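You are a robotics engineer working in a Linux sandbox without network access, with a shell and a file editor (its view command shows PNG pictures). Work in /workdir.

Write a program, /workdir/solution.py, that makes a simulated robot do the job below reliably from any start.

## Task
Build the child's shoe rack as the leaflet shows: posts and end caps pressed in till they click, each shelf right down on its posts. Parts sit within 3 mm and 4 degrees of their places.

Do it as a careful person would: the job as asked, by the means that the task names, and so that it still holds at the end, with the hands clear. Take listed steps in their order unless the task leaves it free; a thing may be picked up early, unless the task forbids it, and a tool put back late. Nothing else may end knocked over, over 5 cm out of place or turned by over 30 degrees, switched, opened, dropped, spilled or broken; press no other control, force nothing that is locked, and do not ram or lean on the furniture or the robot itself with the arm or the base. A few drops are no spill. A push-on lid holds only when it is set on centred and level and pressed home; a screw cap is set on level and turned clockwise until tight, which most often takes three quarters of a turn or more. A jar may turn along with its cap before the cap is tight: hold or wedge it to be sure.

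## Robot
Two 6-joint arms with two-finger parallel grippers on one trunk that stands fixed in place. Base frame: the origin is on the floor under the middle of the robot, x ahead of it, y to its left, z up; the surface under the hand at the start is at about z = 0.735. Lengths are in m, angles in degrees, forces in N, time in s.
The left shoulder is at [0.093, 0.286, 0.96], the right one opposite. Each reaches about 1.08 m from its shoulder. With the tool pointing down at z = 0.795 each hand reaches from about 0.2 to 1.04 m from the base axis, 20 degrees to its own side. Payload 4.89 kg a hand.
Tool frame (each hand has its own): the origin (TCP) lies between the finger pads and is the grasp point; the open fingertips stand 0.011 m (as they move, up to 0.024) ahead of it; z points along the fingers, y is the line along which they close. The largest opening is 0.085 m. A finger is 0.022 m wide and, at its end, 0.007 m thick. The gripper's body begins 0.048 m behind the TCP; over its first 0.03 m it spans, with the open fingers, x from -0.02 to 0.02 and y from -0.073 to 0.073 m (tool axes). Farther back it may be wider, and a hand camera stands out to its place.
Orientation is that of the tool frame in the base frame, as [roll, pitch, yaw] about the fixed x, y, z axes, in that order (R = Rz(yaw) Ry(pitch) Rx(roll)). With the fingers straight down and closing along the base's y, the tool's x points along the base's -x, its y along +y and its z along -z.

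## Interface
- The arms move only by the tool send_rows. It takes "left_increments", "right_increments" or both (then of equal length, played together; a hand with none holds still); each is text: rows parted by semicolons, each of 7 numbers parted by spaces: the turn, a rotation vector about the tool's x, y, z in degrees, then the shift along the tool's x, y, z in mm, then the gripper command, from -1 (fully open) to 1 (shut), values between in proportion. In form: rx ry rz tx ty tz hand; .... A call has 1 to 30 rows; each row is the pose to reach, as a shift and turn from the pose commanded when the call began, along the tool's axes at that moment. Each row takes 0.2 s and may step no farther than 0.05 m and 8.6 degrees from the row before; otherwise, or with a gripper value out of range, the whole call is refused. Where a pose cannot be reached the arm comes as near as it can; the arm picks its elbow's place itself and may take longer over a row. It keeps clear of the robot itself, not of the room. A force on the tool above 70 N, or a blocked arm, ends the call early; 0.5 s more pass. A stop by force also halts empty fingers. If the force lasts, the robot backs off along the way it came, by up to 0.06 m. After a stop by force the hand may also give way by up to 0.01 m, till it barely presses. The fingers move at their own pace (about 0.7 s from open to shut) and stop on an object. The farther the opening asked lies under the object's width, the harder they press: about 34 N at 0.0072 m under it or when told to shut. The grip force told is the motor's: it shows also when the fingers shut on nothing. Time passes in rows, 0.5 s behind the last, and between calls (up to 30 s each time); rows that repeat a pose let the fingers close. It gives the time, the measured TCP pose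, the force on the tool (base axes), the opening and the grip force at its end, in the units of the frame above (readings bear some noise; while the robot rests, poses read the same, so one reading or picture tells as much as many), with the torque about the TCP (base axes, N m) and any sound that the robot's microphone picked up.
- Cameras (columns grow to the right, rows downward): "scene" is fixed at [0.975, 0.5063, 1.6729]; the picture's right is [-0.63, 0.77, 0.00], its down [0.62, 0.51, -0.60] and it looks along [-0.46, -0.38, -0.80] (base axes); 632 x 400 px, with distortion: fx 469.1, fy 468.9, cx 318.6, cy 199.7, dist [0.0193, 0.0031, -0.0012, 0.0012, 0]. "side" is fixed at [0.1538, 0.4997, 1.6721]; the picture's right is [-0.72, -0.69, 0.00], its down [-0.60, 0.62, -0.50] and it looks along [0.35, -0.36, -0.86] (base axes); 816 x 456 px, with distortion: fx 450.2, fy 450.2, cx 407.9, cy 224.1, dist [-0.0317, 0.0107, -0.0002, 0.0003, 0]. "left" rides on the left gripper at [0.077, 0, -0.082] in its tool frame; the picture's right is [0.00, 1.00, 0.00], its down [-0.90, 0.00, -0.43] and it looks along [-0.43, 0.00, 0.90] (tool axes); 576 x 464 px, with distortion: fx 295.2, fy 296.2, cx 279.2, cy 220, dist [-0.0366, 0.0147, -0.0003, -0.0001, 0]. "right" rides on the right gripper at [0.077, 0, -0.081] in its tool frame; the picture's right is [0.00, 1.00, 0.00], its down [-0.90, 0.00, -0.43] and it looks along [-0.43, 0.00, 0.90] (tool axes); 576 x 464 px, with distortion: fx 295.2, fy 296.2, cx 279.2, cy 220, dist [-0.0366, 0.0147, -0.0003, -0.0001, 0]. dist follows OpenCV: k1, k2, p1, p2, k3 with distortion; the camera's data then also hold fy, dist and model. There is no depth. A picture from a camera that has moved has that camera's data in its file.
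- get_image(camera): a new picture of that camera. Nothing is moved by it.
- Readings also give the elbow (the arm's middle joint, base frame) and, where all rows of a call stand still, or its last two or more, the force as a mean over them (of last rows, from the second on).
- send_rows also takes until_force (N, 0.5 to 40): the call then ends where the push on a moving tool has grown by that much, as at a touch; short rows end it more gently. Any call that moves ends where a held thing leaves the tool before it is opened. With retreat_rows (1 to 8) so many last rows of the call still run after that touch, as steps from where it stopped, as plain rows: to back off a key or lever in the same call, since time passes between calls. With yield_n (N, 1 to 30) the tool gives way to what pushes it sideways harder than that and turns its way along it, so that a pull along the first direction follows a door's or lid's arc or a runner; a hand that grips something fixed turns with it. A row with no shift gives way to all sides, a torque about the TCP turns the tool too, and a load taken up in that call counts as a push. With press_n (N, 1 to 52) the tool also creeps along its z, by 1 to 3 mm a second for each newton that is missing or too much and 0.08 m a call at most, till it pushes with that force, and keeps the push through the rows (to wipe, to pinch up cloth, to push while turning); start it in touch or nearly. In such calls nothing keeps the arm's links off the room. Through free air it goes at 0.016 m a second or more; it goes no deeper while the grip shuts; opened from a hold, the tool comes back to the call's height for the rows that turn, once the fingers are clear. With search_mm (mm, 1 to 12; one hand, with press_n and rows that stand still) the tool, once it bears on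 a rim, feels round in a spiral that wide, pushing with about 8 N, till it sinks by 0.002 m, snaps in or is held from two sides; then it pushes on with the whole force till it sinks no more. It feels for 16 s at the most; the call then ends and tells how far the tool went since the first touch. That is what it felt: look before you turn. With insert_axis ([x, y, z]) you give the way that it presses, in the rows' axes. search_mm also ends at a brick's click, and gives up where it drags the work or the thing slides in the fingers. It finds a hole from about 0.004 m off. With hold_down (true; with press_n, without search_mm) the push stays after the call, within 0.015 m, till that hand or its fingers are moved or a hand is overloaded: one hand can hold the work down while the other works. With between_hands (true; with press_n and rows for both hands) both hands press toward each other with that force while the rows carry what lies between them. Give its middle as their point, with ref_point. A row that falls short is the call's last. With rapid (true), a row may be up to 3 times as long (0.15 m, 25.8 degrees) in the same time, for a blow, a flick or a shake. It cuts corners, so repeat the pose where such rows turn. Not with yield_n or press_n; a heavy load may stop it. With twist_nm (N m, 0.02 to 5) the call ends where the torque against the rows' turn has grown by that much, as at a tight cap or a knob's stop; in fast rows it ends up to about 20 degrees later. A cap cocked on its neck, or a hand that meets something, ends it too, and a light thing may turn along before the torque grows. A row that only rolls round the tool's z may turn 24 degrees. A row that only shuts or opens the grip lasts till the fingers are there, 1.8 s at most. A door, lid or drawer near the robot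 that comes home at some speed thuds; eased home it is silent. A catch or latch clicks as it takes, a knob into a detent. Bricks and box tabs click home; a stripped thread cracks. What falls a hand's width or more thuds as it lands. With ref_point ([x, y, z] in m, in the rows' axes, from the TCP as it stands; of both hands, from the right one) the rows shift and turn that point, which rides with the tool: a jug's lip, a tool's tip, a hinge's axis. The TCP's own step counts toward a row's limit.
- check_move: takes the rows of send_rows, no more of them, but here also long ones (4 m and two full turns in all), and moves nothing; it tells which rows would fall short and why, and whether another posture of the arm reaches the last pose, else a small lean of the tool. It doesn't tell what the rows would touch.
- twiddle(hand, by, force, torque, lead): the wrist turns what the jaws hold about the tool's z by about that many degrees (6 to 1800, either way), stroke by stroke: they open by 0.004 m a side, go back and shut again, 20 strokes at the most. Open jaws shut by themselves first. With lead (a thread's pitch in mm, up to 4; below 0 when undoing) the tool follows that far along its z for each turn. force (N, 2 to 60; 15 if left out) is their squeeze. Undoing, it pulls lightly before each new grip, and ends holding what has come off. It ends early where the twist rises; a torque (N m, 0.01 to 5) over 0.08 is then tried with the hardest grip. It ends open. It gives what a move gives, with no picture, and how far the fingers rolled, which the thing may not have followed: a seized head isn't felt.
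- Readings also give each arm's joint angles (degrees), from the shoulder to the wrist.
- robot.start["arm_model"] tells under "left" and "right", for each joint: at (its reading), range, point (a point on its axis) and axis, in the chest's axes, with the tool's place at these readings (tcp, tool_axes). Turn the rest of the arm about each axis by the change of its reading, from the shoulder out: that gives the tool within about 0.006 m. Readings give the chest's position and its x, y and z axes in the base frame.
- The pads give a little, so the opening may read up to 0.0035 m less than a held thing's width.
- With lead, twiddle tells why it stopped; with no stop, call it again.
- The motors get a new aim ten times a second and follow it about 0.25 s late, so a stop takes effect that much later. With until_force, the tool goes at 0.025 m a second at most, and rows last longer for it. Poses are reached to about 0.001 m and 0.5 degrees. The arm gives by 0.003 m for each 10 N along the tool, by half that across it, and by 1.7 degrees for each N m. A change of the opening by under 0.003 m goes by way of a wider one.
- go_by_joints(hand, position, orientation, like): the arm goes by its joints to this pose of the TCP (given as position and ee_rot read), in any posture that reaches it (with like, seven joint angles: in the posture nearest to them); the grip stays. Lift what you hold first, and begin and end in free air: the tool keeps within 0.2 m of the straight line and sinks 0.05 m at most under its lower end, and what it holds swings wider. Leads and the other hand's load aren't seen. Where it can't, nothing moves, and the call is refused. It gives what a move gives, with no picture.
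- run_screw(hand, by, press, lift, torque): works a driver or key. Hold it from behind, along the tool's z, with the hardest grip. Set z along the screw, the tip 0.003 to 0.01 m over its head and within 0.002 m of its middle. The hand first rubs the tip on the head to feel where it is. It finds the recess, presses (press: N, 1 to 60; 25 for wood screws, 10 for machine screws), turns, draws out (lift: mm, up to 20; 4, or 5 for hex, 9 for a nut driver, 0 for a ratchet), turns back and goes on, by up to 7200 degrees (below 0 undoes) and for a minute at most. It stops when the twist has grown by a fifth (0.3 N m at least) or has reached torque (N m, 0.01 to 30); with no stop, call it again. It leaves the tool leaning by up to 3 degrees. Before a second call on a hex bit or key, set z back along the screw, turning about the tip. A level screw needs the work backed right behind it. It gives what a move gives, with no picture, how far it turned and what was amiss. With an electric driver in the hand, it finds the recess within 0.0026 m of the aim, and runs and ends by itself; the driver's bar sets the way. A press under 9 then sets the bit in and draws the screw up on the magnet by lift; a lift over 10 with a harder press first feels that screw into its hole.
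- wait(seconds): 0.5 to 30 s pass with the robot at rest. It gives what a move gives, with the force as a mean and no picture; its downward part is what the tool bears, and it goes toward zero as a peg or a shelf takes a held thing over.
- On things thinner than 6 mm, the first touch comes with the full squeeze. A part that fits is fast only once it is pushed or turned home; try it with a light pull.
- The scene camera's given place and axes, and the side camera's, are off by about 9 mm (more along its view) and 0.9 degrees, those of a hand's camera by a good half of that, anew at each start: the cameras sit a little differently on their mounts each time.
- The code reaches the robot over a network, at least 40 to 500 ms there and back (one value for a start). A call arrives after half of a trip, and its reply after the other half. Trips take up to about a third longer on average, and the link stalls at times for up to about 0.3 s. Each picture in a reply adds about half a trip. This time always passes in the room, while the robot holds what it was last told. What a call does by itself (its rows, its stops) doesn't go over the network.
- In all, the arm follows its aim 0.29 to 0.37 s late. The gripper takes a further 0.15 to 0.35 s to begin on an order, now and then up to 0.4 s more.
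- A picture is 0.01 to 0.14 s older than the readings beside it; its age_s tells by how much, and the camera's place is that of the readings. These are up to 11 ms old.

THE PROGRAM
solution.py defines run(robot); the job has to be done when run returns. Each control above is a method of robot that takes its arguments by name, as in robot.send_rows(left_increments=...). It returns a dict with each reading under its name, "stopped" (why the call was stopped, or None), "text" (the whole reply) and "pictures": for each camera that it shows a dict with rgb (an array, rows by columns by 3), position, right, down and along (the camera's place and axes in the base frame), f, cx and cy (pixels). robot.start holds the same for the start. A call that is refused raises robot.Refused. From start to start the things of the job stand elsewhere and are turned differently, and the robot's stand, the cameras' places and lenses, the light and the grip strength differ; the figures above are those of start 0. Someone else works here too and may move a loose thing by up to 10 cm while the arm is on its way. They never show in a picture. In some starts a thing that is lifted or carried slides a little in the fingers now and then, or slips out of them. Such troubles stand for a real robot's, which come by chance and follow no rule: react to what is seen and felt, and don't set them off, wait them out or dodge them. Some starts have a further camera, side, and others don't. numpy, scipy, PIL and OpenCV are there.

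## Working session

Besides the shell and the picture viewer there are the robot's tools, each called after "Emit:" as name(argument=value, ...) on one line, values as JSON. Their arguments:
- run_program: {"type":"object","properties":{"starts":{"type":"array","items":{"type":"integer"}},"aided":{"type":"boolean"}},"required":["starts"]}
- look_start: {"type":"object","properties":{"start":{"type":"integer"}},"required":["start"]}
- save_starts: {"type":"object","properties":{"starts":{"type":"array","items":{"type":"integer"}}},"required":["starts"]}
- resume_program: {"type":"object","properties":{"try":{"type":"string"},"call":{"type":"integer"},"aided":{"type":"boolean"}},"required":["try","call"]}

Start 0 reads:
time_s: 0.0
left_position: [0.6379, 0.4245, 1.0279]
left_ee_rot: [180.0, 0.0, -180.0]
left_force: [0.0, -0.7, 0.3]
left_wrist_torque: [-0.03, 0.02, 0.0]
left_opening: 0.0855
left_grasp_force: 0.0
left_joint angles: [-13.9, 11.5, 0.0, 94.3, 105.8, 90.0, -13.9]
left_elbow: [0.144, 0.4358, 1.3751]
right_position: [0.6545, -0.1519, 1.0279]
right_ee_rot: [180.0, 0.0, 180.0]
right_force: [-0.7, -1.3, -0.4]
right_wrist_torque: [0.03, 0.0, 0.0]
right_opening: 0.0853
right_grasp_force: 0.0
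right_joint angles: [12.4, 21.5, 0.0, 81.1, 102.6, 90.0, 12.4]
right_elbow: [0.21, -0.3788, 1.3549]
chest position: [0.0, -0.0002, 0.9601]
chest axes: [[1.0, 0.0, 0.0], [0.0, 1.0, 0.0], [0.0, 0.0, 1.0]]
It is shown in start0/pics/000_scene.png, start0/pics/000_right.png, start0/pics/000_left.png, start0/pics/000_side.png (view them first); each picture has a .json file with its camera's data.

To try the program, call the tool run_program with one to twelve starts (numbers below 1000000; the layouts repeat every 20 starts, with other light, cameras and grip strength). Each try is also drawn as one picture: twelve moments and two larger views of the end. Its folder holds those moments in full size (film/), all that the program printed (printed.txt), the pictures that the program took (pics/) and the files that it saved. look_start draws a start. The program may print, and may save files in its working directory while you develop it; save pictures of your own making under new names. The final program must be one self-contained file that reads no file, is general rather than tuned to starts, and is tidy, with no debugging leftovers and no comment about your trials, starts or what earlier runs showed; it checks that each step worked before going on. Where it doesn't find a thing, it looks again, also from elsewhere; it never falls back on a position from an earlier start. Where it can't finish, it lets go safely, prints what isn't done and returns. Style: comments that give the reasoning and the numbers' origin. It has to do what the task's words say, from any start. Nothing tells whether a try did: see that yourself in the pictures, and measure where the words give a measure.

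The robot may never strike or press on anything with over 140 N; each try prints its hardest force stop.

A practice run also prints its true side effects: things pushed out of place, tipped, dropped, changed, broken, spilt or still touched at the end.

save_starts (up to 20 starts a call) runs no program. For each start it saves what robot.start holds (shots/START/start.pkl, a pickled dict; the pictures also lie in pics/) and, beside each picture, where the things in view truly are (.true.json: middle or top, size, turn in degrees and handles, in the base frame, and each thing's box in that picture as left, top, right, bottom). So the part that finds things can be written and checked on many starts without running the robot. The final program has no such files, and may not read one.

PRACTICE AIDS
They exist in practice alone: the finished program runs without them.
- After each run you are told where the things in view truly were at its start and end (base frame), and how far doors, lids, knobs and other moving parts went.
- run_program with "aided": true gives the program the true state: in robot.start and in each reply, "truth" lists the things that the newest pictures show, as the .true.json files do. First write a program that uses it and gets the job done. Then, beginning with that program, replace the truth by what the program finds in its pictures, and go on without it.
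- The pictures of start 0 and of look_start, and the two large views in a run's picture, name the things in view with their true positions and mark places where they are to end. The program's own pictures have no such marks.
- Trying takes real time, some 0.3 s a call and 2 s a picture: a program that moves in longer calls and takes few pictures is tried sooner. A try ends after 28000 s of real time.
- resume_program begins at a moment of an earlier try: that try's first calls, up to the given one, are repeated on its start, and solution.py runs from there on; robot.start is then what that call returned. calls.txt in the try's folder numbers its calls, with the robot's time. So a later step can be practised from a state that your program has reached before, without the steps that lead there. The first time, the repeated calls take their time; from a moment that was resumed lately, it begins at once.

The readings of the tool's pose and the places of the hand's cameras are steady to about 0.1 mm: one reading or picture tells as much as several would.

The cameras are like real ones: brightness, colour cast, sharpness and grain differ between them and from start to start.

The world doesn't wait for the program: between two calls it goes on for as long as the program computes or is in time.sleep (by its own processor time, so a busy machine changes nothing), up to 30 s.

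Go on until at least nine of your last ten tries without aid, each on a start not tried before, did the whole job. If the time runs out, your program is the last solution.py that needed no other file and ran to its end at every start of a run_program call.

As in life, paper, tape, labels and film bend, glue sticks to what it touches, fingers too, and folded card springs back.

```bash
cd /workdir; ls -laR . | head -60; nproc; free -g; python3 -c "import cv2, numpy, scipy; print(cv2.__version__, numpy.__version__, scipy.__version__)"
```

```text
.:
total 16
drwxr-xr-x  4 agent agent 4096 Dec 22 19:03 .
drwxr-xr-x 22 root  root  4096 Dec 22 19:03 ..
drwxr-xr-x  2 agent agent 4096 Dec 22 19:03 pics
drwxr-xr-x  3 agent agent 4096 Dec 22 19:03 start0

./pics:
total 8
drwxr-xr-x 2 agent agent 4096 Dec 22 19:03 .
drwxr-xr-x 4 agent agent 4096 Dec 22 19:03 ..

./start0:
total 12
drwxr-xr-x 3 agent agent 4096 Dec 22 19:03 .
drwxr-xr-x 4 agent agent 4096 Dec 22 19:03 ..
drwxr-xr-x 2 agent agent 4096 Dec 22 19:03 pics

./start0/pics:
total 1552
drwxr-xr-x 2 agent agent   4096 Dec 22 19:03 .
drwxr-xr-x 3 agent agent   4096 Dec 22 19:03 ..
-rw-r--r-- 1 agent agent    276 Jan  1  1970 000_left.json
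-rw-r--r-- 1 agent agent 320924 Jan  1  1970 000_left.png
-rw-r--r-- 1 agent agent    277 Jan  1  1970 000_right.json
-rw-r--r-- 1 agent agent 346702 Jan  1  1970 000_right.png
-rw-r--r-- 1 agent agent    274 Jan  1  1970 000_scene.json
-rw-r--r-- 1 agent agent 395172 Jan  1  1970 000_scene.png
-rw-r--r-- 1 agent agent    278 Jan  1  1970 000_side.json
-rw-r--r-- 1 agent agent 492780 Jan  1  1970 000_side.png
2
               total        used        free      shared  buff/cache   available
Mem:               3           0           3           0           0           3
Swap:              0           0           0
4.12.0 2.3.5 1.16.1
```

View /workdir/start0/pics/000_scene.png

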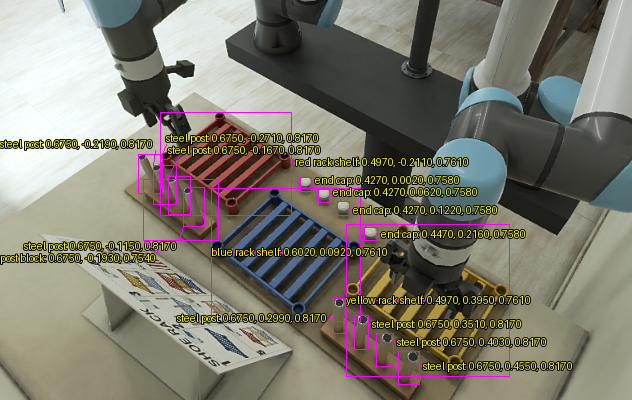

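View /workdir/start0/pics/000_side.png

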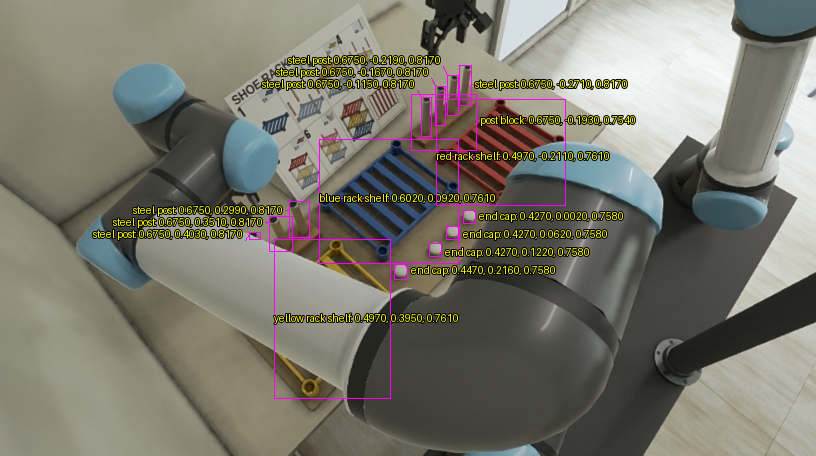

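View /workdir/start0/pics/000_left.png

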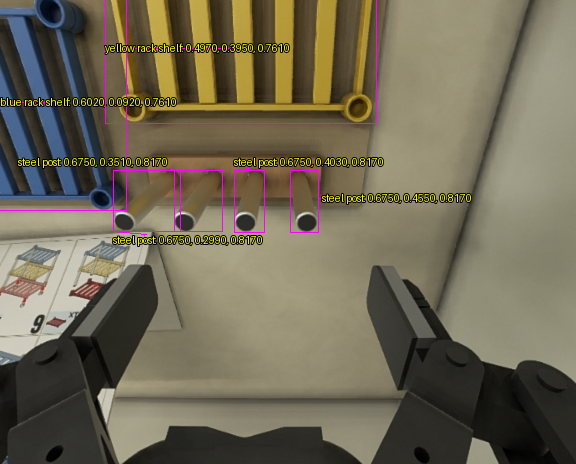

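View /workdir/start0/pics/000_right.png

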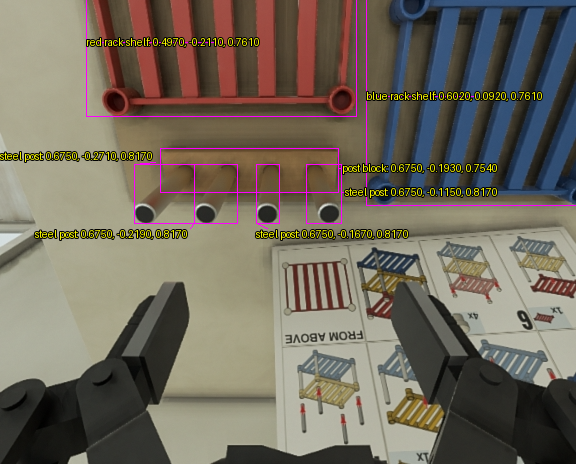

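Emit:
save_starts(starts=[0,1,2,3,4,5,6,7,8,9,10,11,12,13,14,15,16,17,18,19])

```text
shots/0: start.pkl, pics/000_scene.true.json, pics/000_right.true.json, pics/000_left.true.json, pics/000_side.true.json
shots/1: start.pkl, pics/000_scene.true.json, pics/000_right.true.json, pics/000_left.true.json, pics/000_side.true.json
shots/2: start.pkl, pics/000_scene.true.json, pics/000_right.true.json, pics/000_left.true.json, pics/000_side.true.json
shots/3: start.pkl, pics/000_scene.true.json, pics/000_right.true.json, pics/000_left.true.json, pics/000_side.true.json
shots/4: start.pkl, pics/000_scene.true.json, pics/000_right.true.json, pics/000_left.true.json, pics/000_side.true.json
shots/5: start.pkl, pics/000_scene.true.json, pics/000_right.true.json, pics/000_left.true.json, pics/000_side.true.json
shots/6: start.pkl, pics/000_scene.true.json, pics/000_right.true.json, pics/000_left.true.json, pics/000_side.true.json
shots/7: start.pkl, pics/000_scene.true.json, pics/000_right.true.json, pics/000_left.true.json, pics/000_side.true.json
shots/8: start.pkl, pics/000_scene.true.json, pics/000_right.true.json, pics/000_left.true.json, pics/000_side.true.json
shots/9: start.pkl, pics/000_scene.true.json, pics/000_right.true.json, pics/000_left.true.json, pics/000_side.true.json
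shots/10: start.pkl, pics/000_scene.true.json, pics/000_right.true.json, pics/000_left.true.json, pics/000_side.true.json
shots/11: start.pkl, pics/000_scene.true.json, pics/000_right.true.json, pics/000_left.true.json, pics/000_side.true.json
shots/12: start.pkl, pics/000_scene.true.json, pics/000_right.true.json, pics/000_left.true.json, pics/000_side.true.json
shots/13: start.pkl, pics/000_scene.true.json, pics/000_right.true.json, pics/000_left.true.json, pics/000_side.true.json
shots/14: start.pkl, pics/000_scene.true.json, pics/000_right.true.json, pics/000_left.true.json, pics/000_side.true.json
shots/15: start.pkl, pics/000_scene.true.json, pics/000_right.true.json, pics/000_left.true.json, pics/000_side.true.json
shots/16: start.pkl, pics/000_scene.true.json, pics/000_right.true.json, pics/000_left.true.json, pics/000_side.true.json
shots/17: start.pkl, pics/000_scene.true.json, pics/000_right.true.json, pics/000_left.true.json, pics/000_side.true.json
shots/18: start.pkl, pics/000_scene.true.json, pics/000_right.true.json, pics/000_left.true.json, pics/000_side.true.json
shots/19: start.pkl, pics/000_scene.true.json, pics/000_right.true.json, pics/000_left.true.json, pics/000_side.true.json
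```

```bash
cd /workdir; cat start0/pics/*.json; ls; ls -R shots | head -40
```

```text
{"position": [0.5612, 0.4246, 1.1097], "right": [-0.0004, 1.0, -0.0007], "down": [0.9032, 0.0007, 0.4291], "along": [0.4291, -0.0004, -0.9032], "f": 295.2, "cx": 279.2, "cy": 220.0, "fy": 296.2, "dist": [-0.0366, 0.0147, -0.0003, -0.0001, 0], "model": "radial", "age_s": 0.05}{"position": [0.5779, -0.1512, 1.1088], "right": [-0.0008, 1.0, -0.0009], "down": [0.9033, 0.001, 0.4291], "along": [0.4291, -0.0005, -0.9033], "f": 295.2, "cx": 279.2, "cy": 220.0, "fy": 296.2, "dist": [-0.0366, 0.0147, -0.0003, -0.0001, 0], "model": "radial", "age_s": 0.047}{"position": [0.975, 0.5063, 1.6729], "right": [-0.6342, 0.7732, 0.0], "down": [0.6209, 0.5093, -0.5959], "along": [-0.4607, -0.3779, -0.803], "f": 469.1, "cx": 318.6, "cy": 199.7, "fy": 468.9, "dist": [0.0193, 0.0031, -0.0012, 0.0012, 0], "model": "radial", "age_s": 0.029}{"position": [0.1538, 0.4997, 1.6721], "right": [-0.7232, -0.6906, 0.0], "down": [-0.5964, 0.6245, -0.5042], "along": [0.3482, -0.3647, -0.8636], "f": 450.2, "cx": 407.9, "cy": 224.1, "fy": 450.2, "dist": [-0.0317, 0.0107, -0.0002, 0.0003, 0], "model": "radial", "age_s": 0.026}pics
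shots
start0
shots:
0
1
10
11
12
13
14
15
16
17
18
19
2
3
4
5
6
7
8
9

shots/0:
pics
start.pkl

shots/0/pics:
000_left.json
000_left.png
000_left.true.json
000_right.json
000_right.png
000_right.true.json
000_scene.json
000_scene.png
000_scene.true.json
000_side.json
000_side.png
000_side.true.json
```

```bash
cd /workdir; cat shots/0/pics/000_scene.true.json; echo; python3 -c "
import pickle
s=pickle.load(open('shots/0/start.pkl','rb'))
for k,v in s.items():
    if k=='pictures':
        for c,p in v.items(): print(c,{a:(b if a!='rgb' else b.shape) for a,b in p.items()})
    else: print(k,':',v)
"
```

```text
{"time_s": 0.0, "things": [{"name": "blue rack shelf", "centre": [0.602, 0.092, 0.761], "size": [0.27, 0.22, 0.036], "yaw": -90.0, "tilt": 0, "foot_top_z": [0.743, 0.779], "box": [211, 188, 360, 321]}, {"name": "yellow rack shelf", "centre": [0.497, 0.395, 0.761], "size": [0.27, 0.22, 0.036], "yaw": -90.0, "tilt": 0, "foot_top_z": [0.743, 0.779], "box": [346, 224, 509, 376]}, {"name": "red rack shelf", "centre": [0.497, -0.211, 0.761], "size": [0.27, 0.22, 0.036], "yaw": -90.0, "tilt": 0, "foot_top_z": [0.743, 0.779], "box": [160, 112, 291, 215]}, {"name": "steel post", "centre": [0.675, 0.455, 0.817], "size": [0.019, 0.019, 0.14], "yaw": -90.0, "tilt": 0, "foot_top_z": [0.747, 0.887], "box": [398, 351, 419, 384]}, {"name": "steel post", "centre": [0.675, 0.403, 0.817], "size": [0.019, 0.019, 0.14], "yaw": -90.0, "tilt": 0, "foot_top_z": [0.747, 0.887], "box": [376, 333, 393, 366]}, {"name": "steel post", "centre": [0.675, 0.351, 0.817], "size": [0.019, 0.019, 0.14], "yaw": -90.0, "tilt": 0, "foot_top_z": [0.747, 0.887], "box": [354, 315, 368, 349]}, {"name": "steel post", "centre": [0.675, 0.299, 0.817], "size": [0.019, 0.019, 0.14], "yaw": -90.0, "tilt": 0, "foot_top_z":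 [0.747, 0.887], "box": [333, 298, 345, 333]}, {"name": "steel post", "centre": [0.675, -0.115, 0.817], "size": [0.019, 0.019, 0.14], "yaw": -90.0, "tilt": 0, "foot_top_z": [0.747, 0.887], "box": [183, 187, 204, 226]}, {"name": "steel post", "centre": [0.675, -0.167, 0.817], "size": [0.019, 0.019, 0.14], "yaw": -90.0, "tilt": 0, "foot_top_z": [0.747, 0.887], "box": [168, 176, 190, 214]}, {"name": "steel post", "centre": [0.675, -0.219, 0.817], "size": [0.019, 0.019, 0.14], "yaw": -90.0, "tilt": 0, "foot_top_z": [0.747, 0.887], "box": [153, 165, 176, 204]}, {"name": "steel post", "centre": [0.675, -0.271, 0.817], "size": [0.019, 0.019, 0.14], "yaw": -90.0, "tilt": 0, "foot_top_z": [0.747, 0.887], "box": [138, 154, 162, 193]}, {"name": "end cap", "centre": [0.447, 0.216, 0.758], "size": [0.028, 0.028, 0.031], "yaw": -47.0, "tilt": 0, "foot_top_z": [0.743, 0.774], "box": [364, 227, 377, 240]}, {"name": "end cap", "centre": [0.427, 0.122, 0.758], "size": [0.028, 0.028, 0.031], "yaw": -90.0, "tilt": 0, "foot_top_z": [0.743, 0.774], "box": [337, 201, 349, 215]}, {"name": "end cap", "centre": [0.427, 0.062, 0.758], "size": [0.028, 0.028, 0.031], "yaw": -90.0, "tilt": 0, "foot_top_z": [0.743, 0.774], "box": [318, 189, 329, 202]}, {"name": "end cap", "centre": [0.427, 0.002, 0.758], "size": [0.028, 0.028, 0.031], "yaw": -90.0, "tilt": 0, "foot_top_z": [0.743, 0.774], "box": [300, 177, 311, 191]}, {"name": "post block", "centre": [0.675, -0.193, 0.754], "size": [0.21, 0.05, 0.022], "yaw": -90.0, "tilt": 0, "foot_top_z": [0.743, 0.765], "box": [143, 179, 218, 240]}]}
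stopped : None
text : time_s: 0.0
left_position: [0.6379, 0.4245, 1.0279]
left_ee_rot: [180.0, 0.0, -180.0]
left_force: [0.0, -0.7, 0.3]
left_wrist_torque: [-0.03, 0.02, 0.0]
left_opening: 0.0855
left_grasp_force: 0.0
left_joint angles: [-13.9, 11.5, 0.0, 94.3, 105.8, 90.0, -13.9]
left_elbow: [0.144, 0.4358, 1.3751]
right_position: [0.6545, -0.1519, 1.0279]
right_ee_rot: [180.0, 0.0, 180.0]
right_force: [-0.7, -1.3, -0.4]
right_wrist_torque: [0.03, 0.0, 0.0]
right_opening: 0.0853
right_grasp_force: 0.0
right_joint angles: [12.4, 21.5, 0.0, 81.1, 102.6, 90.0, 12.4]
right_elbow: [0.21, -0.3788, 1.3549]
chest position: [0.0, -0.0002, 0.9601]
chest axes: [[1.0, 0.0, 0.0], [0.0, 1.0, 0.0], [0.0, 0.0, 1.0]]
time_s : 0.0
left_position : [0.6379, 0.4245, 1.0279]
left_ee_rot : [180.0, 0.0, -180.0]
left_force : [0.0, -0.7, 0.3]
left_wrist_torque : [-0.03, 0.02, 0.0]
left_opening : 0.0855
left_grasp_force : 0.0
left_joint angles : [-13.9, 11.5, 0.0, 94.3, 105.8, 90.0, -13.9]
left_elbow : [0.144, 0.4358, 1.3751]
right_position : [0.6545, -0.1519, 1.0279]
right_ee_rot : [180.0, 0.0, 180.0]
right_force : [-0.7, -1.3, -0.4]
right_wrist_torque : [0.03, 0.0, 0.0]
right_opening : 0.0853
right_grasp_force : 0.0
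right_joint angles : [12.4, 21.5, 0.0, 81.1, 102.6, 90.0, 12.4]
right_elbow : [0.21, -0.3788, 1.3549]
chest position : [0.0, -0.0002, 0.9601]
chest axes : [[1.0, 0.0, 0.0], [0.0, 1.0, 0.0], [0.0, 0.0, 1.0]]
scene {'position': array([0.975 , 0.5063, 1.6729]), 'right': array([-0.6342,  0.7732,  0.    ]), 'down': array([ 0.6209,  0.5093, -0.5959]), 'along': array([-0.4607, -0.3779, -0.803 ]), 'f': 469.1, 'cx': 318.6, 'cy': 199.7, 'fy': 468.9, 'dist': array([ 0.0193,  0.0031, -0.0012,  0.0012,  0.    ]), 'model': 'radial', 'age_s': 0.029, 'rgb': (400, 632, 3)}
right {'position': array([ 0.5779, -0.1512,  1.1088]), 'right': array([-8.e-04,  1.e+00, -9.e-04]), 'down': array([0.9033, 0.001 , 0.4291]), 'along': array([ 4.291e-01, -5.000e-04, -9.033e-01]), 'f': 295.2, 'cx': 279.2, 'cy': 220.0, 'fy': 296.2, 'dist': array([-0.0366,  0.0147, -0.0003, -0.0001,  0.    ]), 'model': 'radial', 'age_s': 0.047, 'rgb': (464, 576, 3)}
left {'position': array([0.5612, 0.4246, 1.1097]), 'right': array([-4.e-04,  1.e+00, -7.e-04]), 'down': array([9.032e-01, 7.000e-04, 4.291e-01]), 'along': array([ 4.291e-01, -4.000e-04, -9.032e-01]), 'f': 295.2, 'cx': 279.2, 'cy': 220.0, 'fy': 296.2, 'dist': array([-0.0366,  0.0147, -0.0003, -0.0001,  0.    ]), 'model': 'radial', 'age_s': 0.05, 'rgb': (464, 576, 3)}
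side {'position': array([0.1538, 0.4997, 1.6721]), 'right': array([-0.7232, -0.6906,  0.    ]), 'down': array([-0.5964,  0.6245, -0.5042]), 'along': array([ 0.3482, -0.3647, -0.8636]), 'f': 450.2, 'cx': 407.9, 'cy': 224.1, 'fy': 450.2, 'dist': array([-0.0317,  0.0107, -0.0002,  0.0003,  0.    ]), 'model': 'radial', 'age_s': 0.026, 'rgb': (456, 816, 3)}
arm_model : {'left': {'at': [-13.87, 11.51, 0.0, 94.26, 105.78, 90.0, -13.87], 'range': [[-170.0, 170.0], [-95.0, 112.0], [0.0, 0.0], [2.0, 164.0], [-66.0, 273.0], [-170.0, 170.0], [-175.0, 175.0]], 'point': [[0.06, 0.42, 0.0], [0.0931, 0.286, 0.0], [0.0931, 0.286, 0.0], [0.144, 0.4335, 0.4165], [0.5102, 0.524, 0.3099], [0.5407, 0.4007, 0.3099], [0.6378, 0.4247, 0.2099]], 'axis': [[0.0, 0.0, -1.0], [-0.2398, 0.9708, 0.0], [0.0, 0.0, 0.0], [-0.2398, 0.9708, 0.0], [0.2398, -0.9708, 0.0], [0.9708, 0.2398, 0.0001], [-0.0001, 0.0, 1.0]], 'slides': [False, False, False, False, False, False, False], 'tcp': [0.6378, 0.4247, 0.0679], 'tool_axes': [[-1.0, 0.0, -0.0001], [0.0, 1.0, 0.0], [0.0001, 0.0, -1.0]]}, 'right': {'at': [12.4, 21.47, 0.0, 81.11, 102.58, 90.0, 12.4], 'range': [[-170.0, 170.0], [-95.0, 112.0], [0.0, 0.0], [2.0, 164.0], [-66.0, 273.0], [-170.0, 170.0], [-175.0, 175.0]], 'point': [[0.06, -0.42, 0.0], [0.0304, -0.2852, 0.0], [0.0304, -0.2852, 0.0], [0.2105, -0.3797, 0.3955], [0.5841, -0.2976, 0.3101], [0.5568, -0.1735, 0.3101], [0.6545, -0.152, 0.2101]], 'axis': [[0.0, 0.0, 1.0], [-0.2148, 0.9767, 0.0], [0.0, 0.0, 0.0], [-0.2148, 0.9767, 0.0], [0.2148, -0.9767, 0.0], [-0.9767, -0.2148, 0.0], [-0.0001, 0.0, -1.0]], 'slides': [False, False, False, False, False, False, False], 'tcp': [0.6545, -0.152, 0.068], 'tool_axes': [[-1.0, -0.0001, 0.0001], [-0.0001, 1.0, 0.0], [-0.0001, 0.0, -1.0]]}}
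```

```bash
cd /workdir; mkdir -p tmp; python3 -c "
import cv2,numpy as np
for k in range(2):
    ims=[cv2.resize(cv2.imread(f'shots/{i}/pics/000_scene.png'),(632,400)) for i in range(k*9,k*9+9)]
    cv2.imwrite(f'tmp/scenes{k}.png',np.vstack([np.hstack(ims[j*3:j*3+3]) for j in range(3)]))
for i in range(20):
    print(i,[cv2.imread(f'shots/{i}/pics/000_{c}.png').shape for c in ['scene','left','right','side']])
"
```

```text
0 [(400, 632, 3), (464, 576, 3), (464, 576, 3), (456, 816, 3)]
1 [(400, 632, 3), (464, 576, 3), (464, 576, 3), (456, 816, 3)]
2 [(400, 632, 3), (464, 576, 3), (464, 576, 3), (456, 816, 3)]
3 [(400, 632, 3), (464, 576, 3), (464, 576, 3), (456, 816, 3)]
4 [(400, 632, 3), (464, 576, 3), (464, 576, 3), (456, 816, 3)]
5 [(400, 632, 3), (464, 576, 3), (464, 576, 3), (456, 816, 3)]
6 [(400, 632, 3), (464, 576, 3), (464, 576, 3), (456, 816, 3)]
7 [(400, 632, 3), (464, 576, 3), (464, 576, 3), (456, 816, 3)]
8 [(400, 632, 3), (464, 576, 3), (464, 576, 3), (456, 816, 3)]
9 [(400, 632, 3), (464, 576, 3), (464, 576, 3), (456, 816, 3)]
10 [(400, 632, 3), (464, 576, 3), (464, 576, 3), (456, 816, 3)]
11 [(400, 632, 3), (464, 576, 3), (464, 576, 3), (456, 816, 3)]
12 [(400, 632, 3), (464, 576, 3), (464, 576, 3), (456, 816, 3)]
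13 [(400, 632, 3), (464, 576, 3), (464, 576, 3), (456, 816, 3)]
14 [(400, 632, 3), (464, 576, 3), (464, 576, 3), (456, 816, 3)]
15 [(400, 632, 3), (464, 576, 3), (464, 576, 3), (456, 816, 3)]
16 [(400, 632, 3), (464, 576, 3), (464, 576, 3), (456, 816, 3)]
17 [(400, 632, 3), (464, 576, 3), (464, 576, 3), (456, 816, 3)]
18 [(400, 632, 3), (464, 576, 3), (464, 576, 3), (456, 816, 3)]
19 [(400, 632, 3), (464, 576, 3), (464, 576, 3), (456, 816, 3)]
```

View /workdir/tmp/scenes0.png

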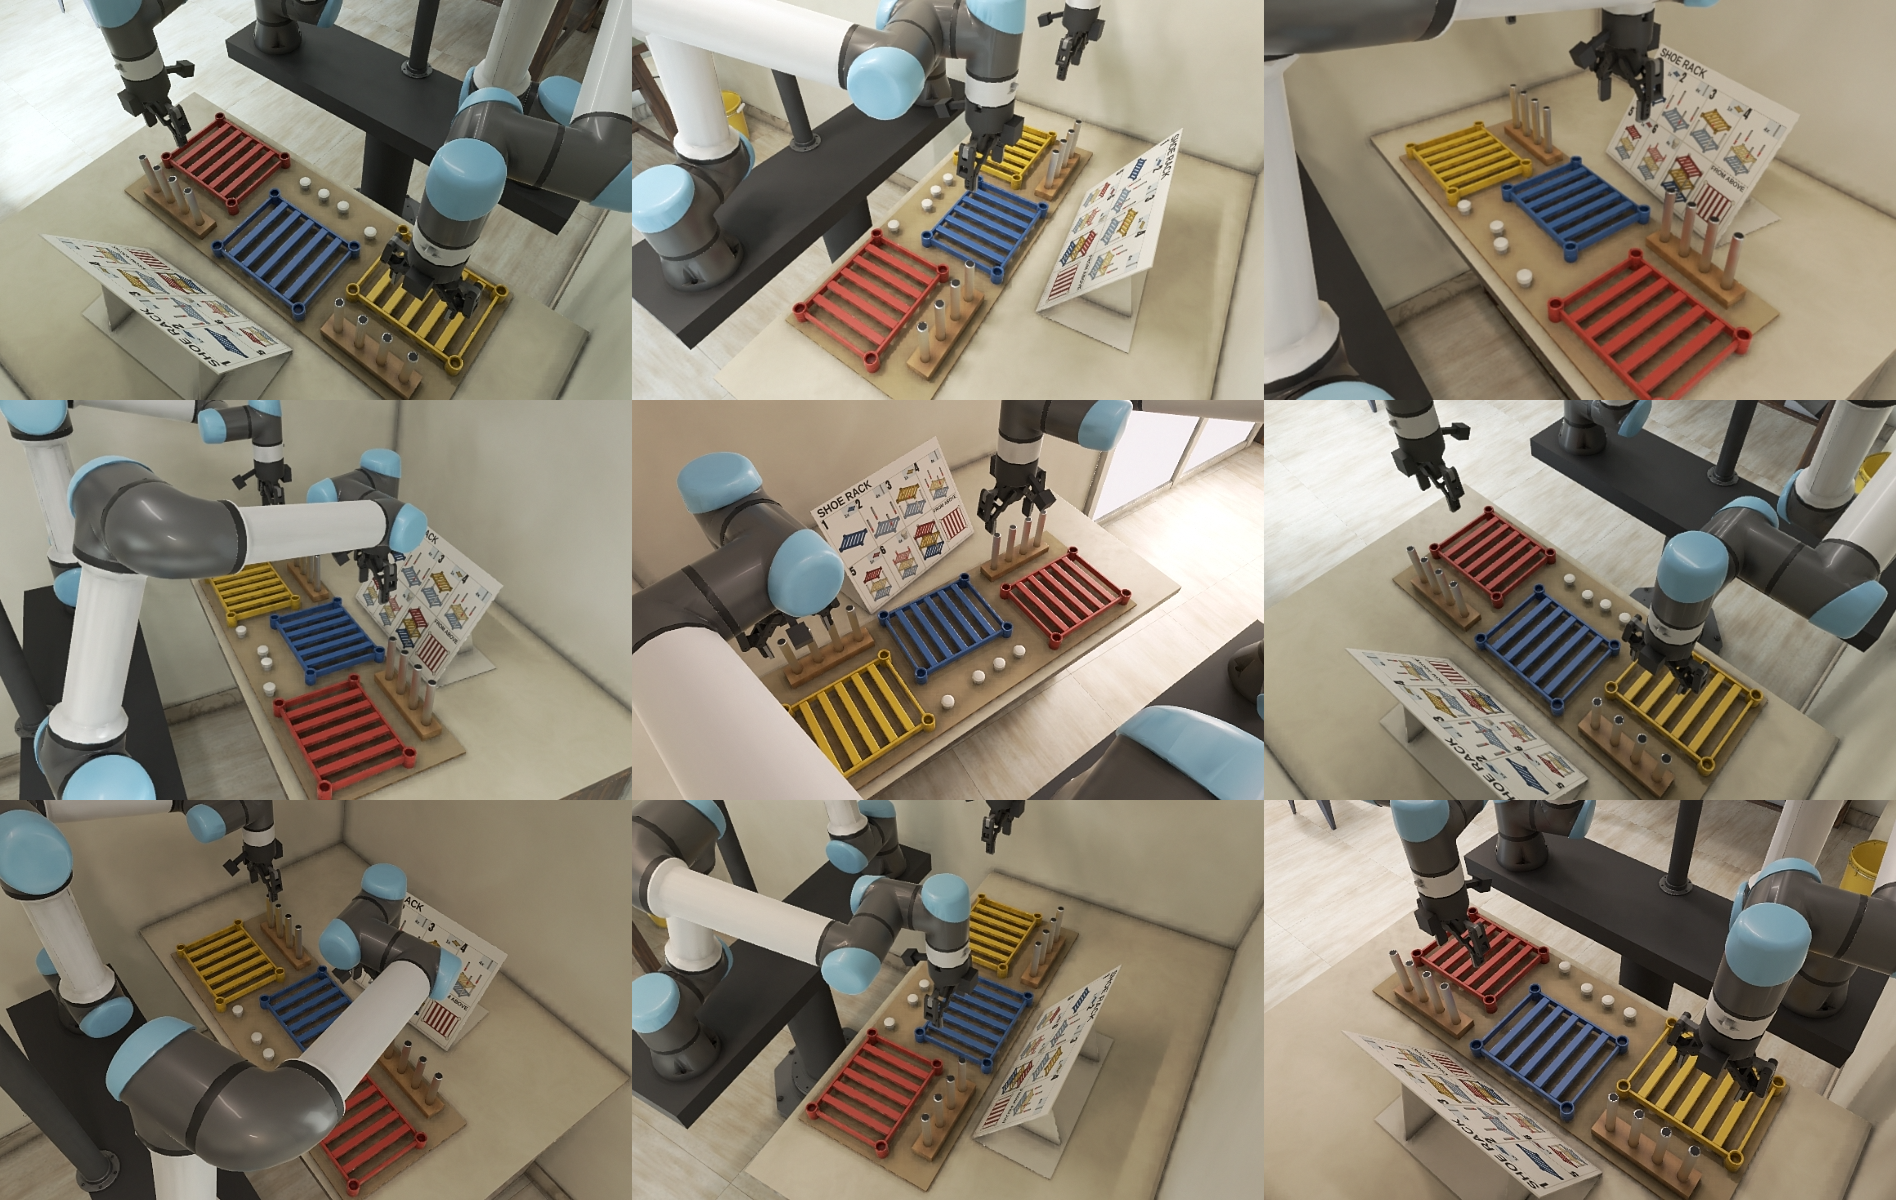

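```bash
cd /workdir; python3 -c "
import json,pickle
for i in range(20):
    T={}
    for c in ['scene','left','right','side']:
        for t in json.load(open(f'shots/{i}/pics/000_{c}.true.json'))['things']:
            T[(t['name'],tuple(t['centre']))]=t
    s=pickle.load(open(f'shots/{i}/start.pkl','rb'))
    print('==',i,s['left_position'],s['right_position'],s['left_ee_rot'],s['right_ee_rot'],s['chest position'],list(s['pictures']))
    names=sorted(set(k[0] for k in T))
    for n in names:
        L=[t for k,t in T.items() if k[0]==n]
        if n=='steel post': L=sorted(L,key=lambda t:t['centre'][1]); L=[L[0],L[-1]]
        print('  ',n,L[0]['size'],L[0]['foot_top_z'],[(t['centre'][:2],t['yaw']) for t in L])
" | cut -c1-230
```

```text
== 0 [0.6379, 0.4245, 1.0279] [0.6545, -0.1519, 1.0279] [180.0, 0.0, -180.0] [180.0, 0.0, 180.0] [0.0, -0.0002, 0.9601] ['scene', 'right', 'left', 'side']
   blue rack shelf [0.27, 0.22, 0.036] [0.743, 0.779] [([0.602, 0.092], -90.0)]
   end cap [0.028, 0.028, 0.031] [0.743, 0.774] [([0.447, 0.216], -47.0), ([0.427, 0.122], -90.0), ([0.427, 0.062], -90.0), ([0.427, 0.002], -90.0)]
   post block [0.21, 0.05, 0.022] [0.743, 0.765] [([0.675, -0.193], -90.0)]
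   red rack shelf [0.27, 0.22, 0.036] [0.743, 0.779] [([0.497, -0.211], -90.0)]
   steel post [0.019, 0.019, 0.14] [0.747, 0.887] [([0.675, -0.271], -90.0), ([0.675, 0.455], -90.0)]
   yellow rack shelf [0.27, 0.22, 0.036] [0.743, 0.779] [([0.497, 0.395], -90.0)]
== 1 [0.5271, 0.371, 1.0457] [0.5533, -0.0898, 1.0595] [-180.0, 0.0, 180.0] [-180.0, 0.0, -180.0] [-0.0, 0.0001, 0.96] ['scene', 'right', 'left', 'side']
   blue rack shelf [0.27, 0.22, 0.036] [0.743, 0.779] [([0.502, 0.042], -90.0)]
   end cap [0.028, 0.028, 0.031] [0.743, 0.774] [([0.327, 0.132], -90.0), ([0.327, 0.072], -90.0), ([0.337, 0.017], -108.0), ([0.311, -0.089], 42.0)]
   post block [0.21, 0.05, 0.022] [0.743, 0.765] [([0.575, 0.327], -90.0)]
   red rack shelf [0.27, 0.22, 0.036] [0.743, 0.779] [([0.397, -0.261], -90.0)]
   steel post [0.019, 0.019, 0.14] [0.747, 0.887] [([0.575, -0.321], -90.0), ([0.575, 0.405], -90.0)]
   yellow rack shelf [0.27, 0.22, 0.036] [0.743, 0.779] [([0.397, 0.345], -90.0)]
== 2 [0.6226, 0.2854, 1.0944] [0.5906, -0.1637, 1.0675] [180.0, 0.0, -180.0] [-180.0, 0.0, 180.0] [-0.0001, -0.0001, 0.9598] ['scene', 'right', 'left', 'side']
   blue rack shelf [0.27, 0.22, 0.036] [0.743, 0.779] [([0.602, -0.008], -90.0)]
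   end cap [0.028, 0.028, 0.031] [0.743, 0.774] [([0.405, 0.126], -62.0), ([0.427, 0.022], -90.0), ([0.408, -0.029], -45.0), ([0.399, -0.132], 82.0)]
   post block [0.21, 0.05, 0.022] [0.743, 0.765] [([0.675, 0.277], -90.0)]
   red rack shelf [0.27, 0.22, 0.036] [0.743, 0.779] [([0.504, -0.345], 93.0)]
   steel post [0.019, 0.019, 0.14] [0.747, 0.887] [([0.675, -0.371], -90.0), ([0.675, 0.355], -90.0)]
   yellow rack shelf [0.27, 0.22, 0.036] [0.743, 0.779] [([0.497, 0.295], -90.0)]
== 3 [0.5532, 0.277, 1.0352] [0.643, -0.1202, 1.0147] [-180.0, 0.0, 180.0] [-180.0, 0.0, -180.0] [0.0, -0.0002, 0.9601] ['scene', 'right', 'left', 'side']
   blue rack shelf [0.27, 0.22, 0.036] [0.743, 0.779] [([0.603, 0.048], -89.0)]
   end cap [0.028, 0.028, 0.031] [0.743, 0.774] [([0.408, 0.165], -53.0), ([0.435, 0.063], 95.0), ([0.429, 0.015], -89.0), ([0.406, -0.072], -34.0)]
   post block [0.21, 0.05, 0.022] [0.743, 0.765] [([0.682, -0.236], -89.0)]
   red rack shelf [0.27, 0.22, 0.036] [0.743, 0.779] [([0.504, -0.257], -89.0)]
   steel post [0.019, 0.019, 0.14] [0.747, 0.887] [([0.683, -0.314], -89.0), ([0.67, 0.412], -89.0)]
   yellow rack shelf [0.27, 0.22, 0.036] [0.743, 0.779] [([0.493, 0.349], -89.0)]
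== 4 [0.5072, 0.3762, 1.0894] [0.5546, -0.0828, 1.0645] [180.0, 0.0, -180.0] [-180.0, 0.0, 180.0] [-0.0002, 0.0, 0.96] ['scene', 'right', 'left', 'side']
   beige work board [0.9, 0.35, 0.008] [0.735, 0.743] [([0.547, 0.042], -90.0)]
   blue rack shelf [0.27, 0.22, 0.036] [0.743, 0.779] [([0.594, 0.053], 87.0)]
   end cap [0.028, 0.028, 0.031] [0.743, 0.774] [([0.416, 0.164], 168.0), ([0.427, 0.072], -90.0), ([0.427, 0.012], -90.0), ([0.427, -0.048], -90.0)]
   red rack shelf [0.27, 0.22, 0.036] [0.743, 0.779] [([0.497, -0.261], -90.0)]
   steel post [0.019, 0.019, 0.14] [0.747, 0.887] [([0.675, -0.321], -90.0), ([0.675, 0.405], -90.0)]
   yellow rack shelf [0.27, 0.22, 0.036] [0.743, 0.779] [([0.497, 0.345], -90.0)]
== 5 [0.6539, 0.2684, 1.0011] [0.6665, -0.2637, 1.0751] [180.0, 0.0, -180.0] [180.0, 0.0, 180.0] [0.0, -0.0, 0.96] ['scene', 'right', 'left', 'side']
   blue rack shelf [0.27, 0.22, 0.036] [0.743, 0.779] [([0.652, -0.008], -90.0)]
   end cap [0.028, 0.028, 0.031] [0.743, 0.774] [([0.477, 0.082], -90.0), ([0.477, 0.022], -90.0), ([0.485, -0.03], 151.0), ([0.477, -0.098], -90.0)]
   post block [0.21, 0.05, 0.022] [0.743, 0.765] [([0.725, 0.277], -90.0)]
   red rack shelf [0.27, 0.22, 0.036] [0.743, 0.779] [([0.547, -0.311], -90.0)]
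   steel post [0.019, 0.019, 0.14] [0.747, 0.887] [([0.725, -0.371], -90.0), ([0.725, 0.355], -90.0)]
   yellow rack shelf [0.27, 0.22, 0.036] [0.743, 0.779] [([0.547, 0.295], -90.0)]
== 6 [0.5557, 0.3381, 1.0279] [0.5528, -0.0935, 1.0572] [180.0, 0.0, 180.0] [180.0, 0.0, 180.0] [-0.0, 0.0, 0.9601] ['scene', 'right', 'left', 'side']
   blue rack shelf [0.27, 0.22, 0.036] [0.743, 0.779] [([0.552, 0.087], -91.0)]
   end cap [0.028, 0.028, 0.031] [0.743, 0.774] [([0.383, 0.227], -24.0), ([0.378, 0.121], -91.0), ([0.376, 0.061], -91.0), ([0.375, 0.001], -91.0)]
   post block [0.21, 0.05, 0.022] [0.743, 0.765] [([0.631, 0.371], -91.0)]
   red rack shelf [0.27, 0.22, 0.036] [0.743, 0.779] [([0.441, -0.213], -91.0)]
   steel post [0.019, 0.019, 0.14] [0.747, 0.887] [([0.618, -0.277], -91.0), ([0.632, 0.449], -91.0)]
   yellow rack shelf [0.27, 0.22, 0.036] [0.743, 0.779] [([0.453, 0.392], -91.0)]
== 7 [0.5081, 0.3272, 1.1003] [0.6429, -0.1603, 1.053] [-180.0, 0.0, 180.0] [180.0, 0.0, 180.0] [-0.0001, -0.0, 0.9601] ['scene', 'right', 'left', 'side']
   blue rack shelf [0.27, 0.22, 0.036] [0.743, 0.779] [([0.602, 0.042], -90.0)]
   end cap [0.028, 0.028, 0.031] [0.743, 0.774] [([0.411, 0.147], 6.0), ([0.427, 0.072], -90.0), ([0.427, 0.012], -90.0), ([0.416, -0.085], 81.0)]
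   post block [0.21, 0.05, 0.022] [0.743, 0.765] [([0.675, -0.243], -90.0)]
   red rack shelf [0.27, 0.22, 0.036] [0.743, 0.779] [([0.497, -0.261], -90.0)]
   steel post [0.019, 0.019, 0.14] [0.747, 0.887] [([0.675, -0.321], -90.0), ([0.675, 0.405], -90.0)]
   yellow rack shelf [0.27, 0.22, 0.036] [0.743, 0.779] [([0.497, 0.345], -90.0)]
== 8 [0.5188, 0.3696, 1.0164] [0.5467, -0.1235, 1.0] [180.0, 0.0, 180.0] [-180.0, 0.0, -180.0] [0.0002, -0.0, 0.9599] ['scene', 'right', 'left', 'side']
   blue rack shelf [0.27, 0.22, 0.036] [0.743, 0.779] [([0.501, 0.036], -90.0)]
   end cap [0.028, 0.028, 0.031] [0.743, 0.774] [([0.326, 0.126], -90.0), ([0.326, 0.066], -90.0), ([0.326, 0.006], -90.0), ([0.302, -0.078], 73.0)]
   post block [0.21, 0.05, 0.022] [0.743, 0.765] [([0.574, 0.321], -90.0)]
   red rack shelf [0.27, 0.22, 0.036] [0.743, 0.779] [([0.396, -0.267], -90.0)]
   steel post [0.019, 0.019, 0.14] [0.747, 0.887] [([0.574, -0.327], -90.0), ([0.573, 0.399], -90.0)]
   yellow rack shelf [0.27, 0.22, 0.036] [0.743, 0.779] [([0.396, 0.339], -90.0)]
== 9 [0.5142, 0.2237, 1.0731] [0.6437, -0.1865, 1.0406] [-180.0, 0.0, -180.0] [180.0, 0.0, 180.0] [0.0001, 0.0001, 0.96] ['scene', 'right', 'left', 'side']
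   blue rack shelf [0.27, 0.22, 0.036] [0.743, 0.779] [([0.502, -0.008], -90.0)]
   end cap [0.028, 0.028, 0.031] [0.743, 0.774] [([0.338, 0.125], 11.0), ([0.338, 0.012], 64.0), ([0.327, -0.038], -90.0), ([0.359, -0.14], 178.0)]
   rack leaflet [0.42, 0.193, 0.265] [0.735, 1.0] [([0.785, -0.032], -103.0)]
   red rack shelf [0.27, 0.22, 0.036] [0.743, 0.779] [([0.397, -0.311], -90.0)]
   steel post [0.019, 0.019, 0.14] [0.747, 0.887] [([0.575, -0.371], -90.0), ([0.575, 0.355], -90.0)]
   yellow rack shelf [0.27, 0.22, 0.036] [0.743, 0.779] [([0.397, 0.295], -90.0)]
== 10 [0.5478, 0.3556, 1.0267] [0.5539, -0.2343, 1.0297] [180.0, 0.0, 180.0] [180.0, 0.0, 180.0] [-0.0003, 0.0001, 0.9599] ['scene', 'right', 'left', 'side']
   blue rack shelf [0.27, 0.22, 0.036] [0.743, 0.779] [([0.452, -0.004], -90.0)]
   end cap [0.028, 0.028, 0.031] [0.743, 0.774] [([0.253, 0.116], -169.0), ([0.255, 0.032], 33.0), ([0.277, -0.034], -90.0), ([0.253, -0.13], -77.0)]
   post block [0.21, 0.05, 0.022] [0.743, 0.765] [([0.525, -0.288], -90.0)]
   red rack shelf [0.27, 0.22, 0.036] [0.743, 0.779] [([0.347, -0.307], -90.0)]
   steel post [0.019, 0.019, 0.14] [0.747, 0.887] [([0.525, -0.366], -90.0), ([0.524, 0.36], -90.0)]
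   yellow rack shelf [0.27, 0.22, 0.036] [0.743, 0.779] [([0.346, 0.299], -90.0)]
== 11 [0.5719, 0.3333, 1.0451] [0.5535, -0.089, 1.0214] [-180.0, 0.0, 180.0] [-180.0, 0.0, 180.0] [-0.0001, 0.0001, 0.9601] ['scene', 'right', 'left', 'side']
   blue rack shelf [0.27, 0.22, 0.036] [0.743, 0.779] [([0.452, 0.042], -90.0)]
   end cap [0.028, 0.028, 0.031] [0.743, 0.774] [([0.309, 0.173], -22.0), ([0.277, 0.072], -90.0), ([0.277, 0.012], -90.0), ([0.297, -0.082], -78.0)]
   post block [0.21, 0.05, 0.022] [0.743, 0.765] [([0.525, 0.327], -90.0)]
   red rack shelf [0.27, 0.22, 0.036] [0.743, 0.779] [([0.347, -0.261], -90.0)]
   steel post [0.019, 0.019, 0.14] [0.747, 0.887] [([0.525, -0.321], -90.0), ([0.525, 0.405], -90.0)]
   yellow rack shelf [0.27, 0.22, 0.036] [0.743, 0.779] [([0.341, 0.389], 101.0)]
== 12 [0.562, 0.3279, 1.0938] [0.5203, -0.2085, 1.031] [-180.0, 0.0, -180.0] [180.0, 0.0, -180.0] [0.0002, 0.0001, 0.96] ['scene', 'right', 'left', 'side']
   blue rack shelf [0.27, 0.22, 0.036] [0.743, 0.779] [([0.552, -0.008], -90.0)]
   end cap [0.028, 0.028, 0.031] [0.743, 0.774] [([0.383, 0.126], 146.0), ([0.377, 0.022], -90.0), ([0.377, -0.038], -90.0), ([0.377, -0.098], -90.0)]
   post block [0.21, 0.05, 0.022] [0.743, 0.765] [([0.625, -0.293], -90.0)]
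   red rack shelf [0.27, 0.22, 0.036] [0.743, 0.779] [([0.447, -0.311], -90.0)]
   steel post [0.019, 0.019, 0.14] [0.747, 0.887] [([0.625, -0.371], -90.0), ([0.625, 0.355], -90.0)]
   yellow rack shelf [0.27, 0.22, 0.036] [0.743, 0.779] [([0.447, 0.295], -90.0)]
== 13 [0.5783, 0.3504, 1.0208] [0.5999, -0.1562, 1.003] [-180.0, 0.0, 180.0] [-180.0, 0.0, -180.0] [0.0, 0.0001, 0.96] ['scene', 'right', 'left', 'side']
   blue rack shelf [0.27, 0.22, 0.036] [0.743, 0.779] [([0.552, -0.008], -90.0)]
   end cap [0.028, 0.028, 0.031] [0.743, 0.774] [([0.377, 0.082], -90.0), ([0.377, 0.022], -90.0), ([0.377, -0.038], -90.0), ([0.368, -0.139], 93.0)]
   post block [0.21, 0.05, 0.022] [0.743, 0.765] [([0.625, 0.277], -90.0)]
   red rack shelf [0.27, 0.22, 0.036] [0.743, 0.779] [([0.447, -0.311], -90.0)]
   steel post [0.019, 0.019, 0.14] [0.747, 0.887] [([0.625, -0.371], -90.0), ([0.625, 0.355], -90.0)]
   yellow rack shelf [0.27, 0.22, 0.036] [0.743, 0.779] [([0.447, 0.295], -90.0)]
== 14 [0.5032, 0.3619, 1.0036] [0.5328, -0.1739, 1.0831] [-180.0, 0.0, 180.0] [-180.0, 0.0, 180.0] [0.0001, -0.0001, 0.9603] ['scene', 'right', 'left', 'side']
   blue rack shelf [0.27, 0.22, 0.036] [0.743, 0.779] [([0.607, 0.047], -89.0)]
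   end cap [0.028, 0.028, 0.031] [0.743, 0.774] [([0.412, 0.154], 1.0), ([0.431, 0.074], -89.0), ([0.432, 0.014], -89.0), ([0.45, -0.082], -146.0)]
   post block [0.21, 0.05, 0.022] [0.743, 0.765] [([0.675, 0.333], -89.0)]
   red rack shelf [0.27, 0.22, 0.036] [0.743, 0.779] [([0.506, -0.257], -89.0)]
   steel post [0.019, 0.019, 0.14] [0.747, 0.887] [([0.685, -0.315], -89.0), ([0.674, 0.411], -89.0)]
   yellow rack shelf [0.27, 0.22, 0.036] [0.743, 0.779] [([0.497, 0.348], -89.0)]
== 15 [0.5278, 0.3772, 1.029] [0.5909, -0.1467, 1.0049] [-180.0, 0.0, -180.0] [-180.0, 0.0, 180.0] [-0.0001, -0.0001, 0.9601] ['scene', 'right', 'left', 'side']
   blue rack shelf [0.27, 0.22, 0.036] [0.743, 0.779] [([0.652, 0.092], -90.0)]
   end cap [0.028, 0.028, 0.031] [0.743, 0.774] [([0.501, 0.215], 89.0), ([0.477, 0.122], -90.0), ([0.477, 0.062], -90.0), ([0.477, 0.002], -90.0)]
   post block [0.21, 0.05, 0.022] [0.743, 0.765] [([0.725, -0.193], -90.0)]
   red rack shelf [0.27, 0.22, 0.036] [0.743, 0.779] [([0.547, -0.211], -90.0)]
   steel post [0.019, 0.019, 0.14] [0.747, 0.887] [([0.725, -0.271], -90.0), ([0.725, 0.455], -90.0)]
   yellow rack shelf [0.27, 0.22, 0.036] [0.743, 0.779] [([0.547, 0.395], -90.0)]
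== 16 [0.5875, 0.3549, 1.008] [0.5462, -0.1259, 1.0692] [-180.0, 0.0, 180.0] [-180.0, 0.0, 180.0] [-0.0001, -0.0, 0.96] ['scene', 'right', 'left', 'side']
   blue rack shelf [0.27, 0.22, 0.036] [0.743, 0.779] [([0.502, -0.008], -90.0)]
   end cap [0.028, 0.028, 0.031] [0.743, 0.774] [([0.327, 0.132], 176.0), ([0.327, 0.022], -90.0), ([0.327, -0.038], -90.0), ([0.347, -0.126], 43.0)]
   post block [0.21, 0.05, 0.022] [0.743, 0.765] [([0.575, 0.277], -90.0)]
   red rack shelf [0.27, 0.22, 0.036] [0.743, 0.779] [([0.397, -0.311], -90.0)]
   steel post [0.019, 0.019, 0.14] [0.747, 0.887] [([0.575, -0.371], -90.0), ([0.575, 0.355], -90.0)]
   yellow rack shelf [0.27, 0.22, 0.036] [0.743, 0.779] [([0.397, 0.295], -90.0)]
== 17 [0.5647, 0.3368, 1.0838] [0.5427, -0.1405, 1.052] [180.0, 0.0, -180.0] [180.0, 0.0, 180.0] [-0.0, 0.0, 0.96] ['scene', 'right', 'left', 'side']
   beige work board [0.9, 0.35, 0.008] [0.735, 0.743] [([0.597, -0.008], -90.0)]
   blue rack shelf [0.27, 0.22, 0.036] [0.743, 0.779] [([0.652, -0.008], -90.0)]
   end cap [0.028, 0.028, 0.031] [0.743, 0.774] [([0.471, 0.1], 12.0), ([0.477, 0.022], -90.0), ([0.486, -0.025], -17.0), ([0.484, -0.138], -78.0)]
   red rack shelf [0.27, 0.22, 0.036] [0.743, 0.779] [([0.547, -0.311], -90.0)]
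   steel post [0.019, 0.019, 0.14] [0.747, 0.887] [([0.725, -0.371], -90.0), ([0.725, 0.355], -90.0)]
   yellow rack shelf [0.27, 0.22, 0.036] [0.743, 0.779] [([0.547, 0.295], -90.0)]
== 18 [0.5951, 0.2607, 1.0054] [0.6016, -0.1755, 1.0788] [180.0, 0.0, 180.0] [-180.0, 0.0, 180.0] [0.0, -0.0001, 0.9598] ['scene', 'right', 'left', 'side']
   blue rack shelf [0.27, 0.22, 0.036] [0.743, 0.779] [([0.602, -0.008], -90.0)]
   end cap [0.028, 0.028, 0.031] [0.743, 0.774] [([0.429, 0.091], 77.0), ([0.441, 0.007], -118.0), ([0.427, -0.038], -90.0), ([0.449, -0.132], -109.0)]
   post block [0.21, 0.05, 0.022] [0.743, 0.765] [([0.675, 0.277], -90.0)]
   red rack shelf [0.27, 0.22, 0.036] [0.743, 0.779] [([0.497, -0.311], -90.0)]
   steel post [0.019, 0.019, 0.14] [0.747, 0.887] [([0.675, -0.371], -90.0), ([0.675, 0.355], -90.0)]
   yellow rack shelf [0.27, 0.22, 0.036] [0.743, 0.779] [([0.477, 0.334], 96.0)]
== 19 [0.5639, 0.3078, 1.0087] [0.7023, -0.3023, 1.0234] [-180.0, 0.0, 180.0] [-180.0, 0.0, 180.0] [0.0, -0.0, 0.9601] ['scene', 'right', 'left', 'side']
   blue rack shelf [0.27, 0.22, 0.036] [0.743, 0.779] [([0.502, -0.014], -90.0)]
   end cap [0.028, 0.028, 0.031] [0.743, 0.774] [([0.328, 0.121], 7.0), ([0.327, 0.014], -90.0), ([0.327, -0.046], -90.0), ([0.328, -0.106], -90.0)]
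   post block [0.21, 0.05, 0.022] [0.743, 0.765] [([0.573, 0.271], -90.0)]
   red rack shelf [0.27, 0.22, 0.036] [0.743, 0.779] [([0.398, -0.357], 95.0)]
   steel post [0.019, 0.019, 0.14] [0.747, 0.887] [([0.578, -0.377], -90.0), ([0.572, 0.349], -90.0)]
   yellow rack shelf [0.27, 0.22, 0.036] [0.743, 0.779] [([0.395, 0.288], -90.0)]
```

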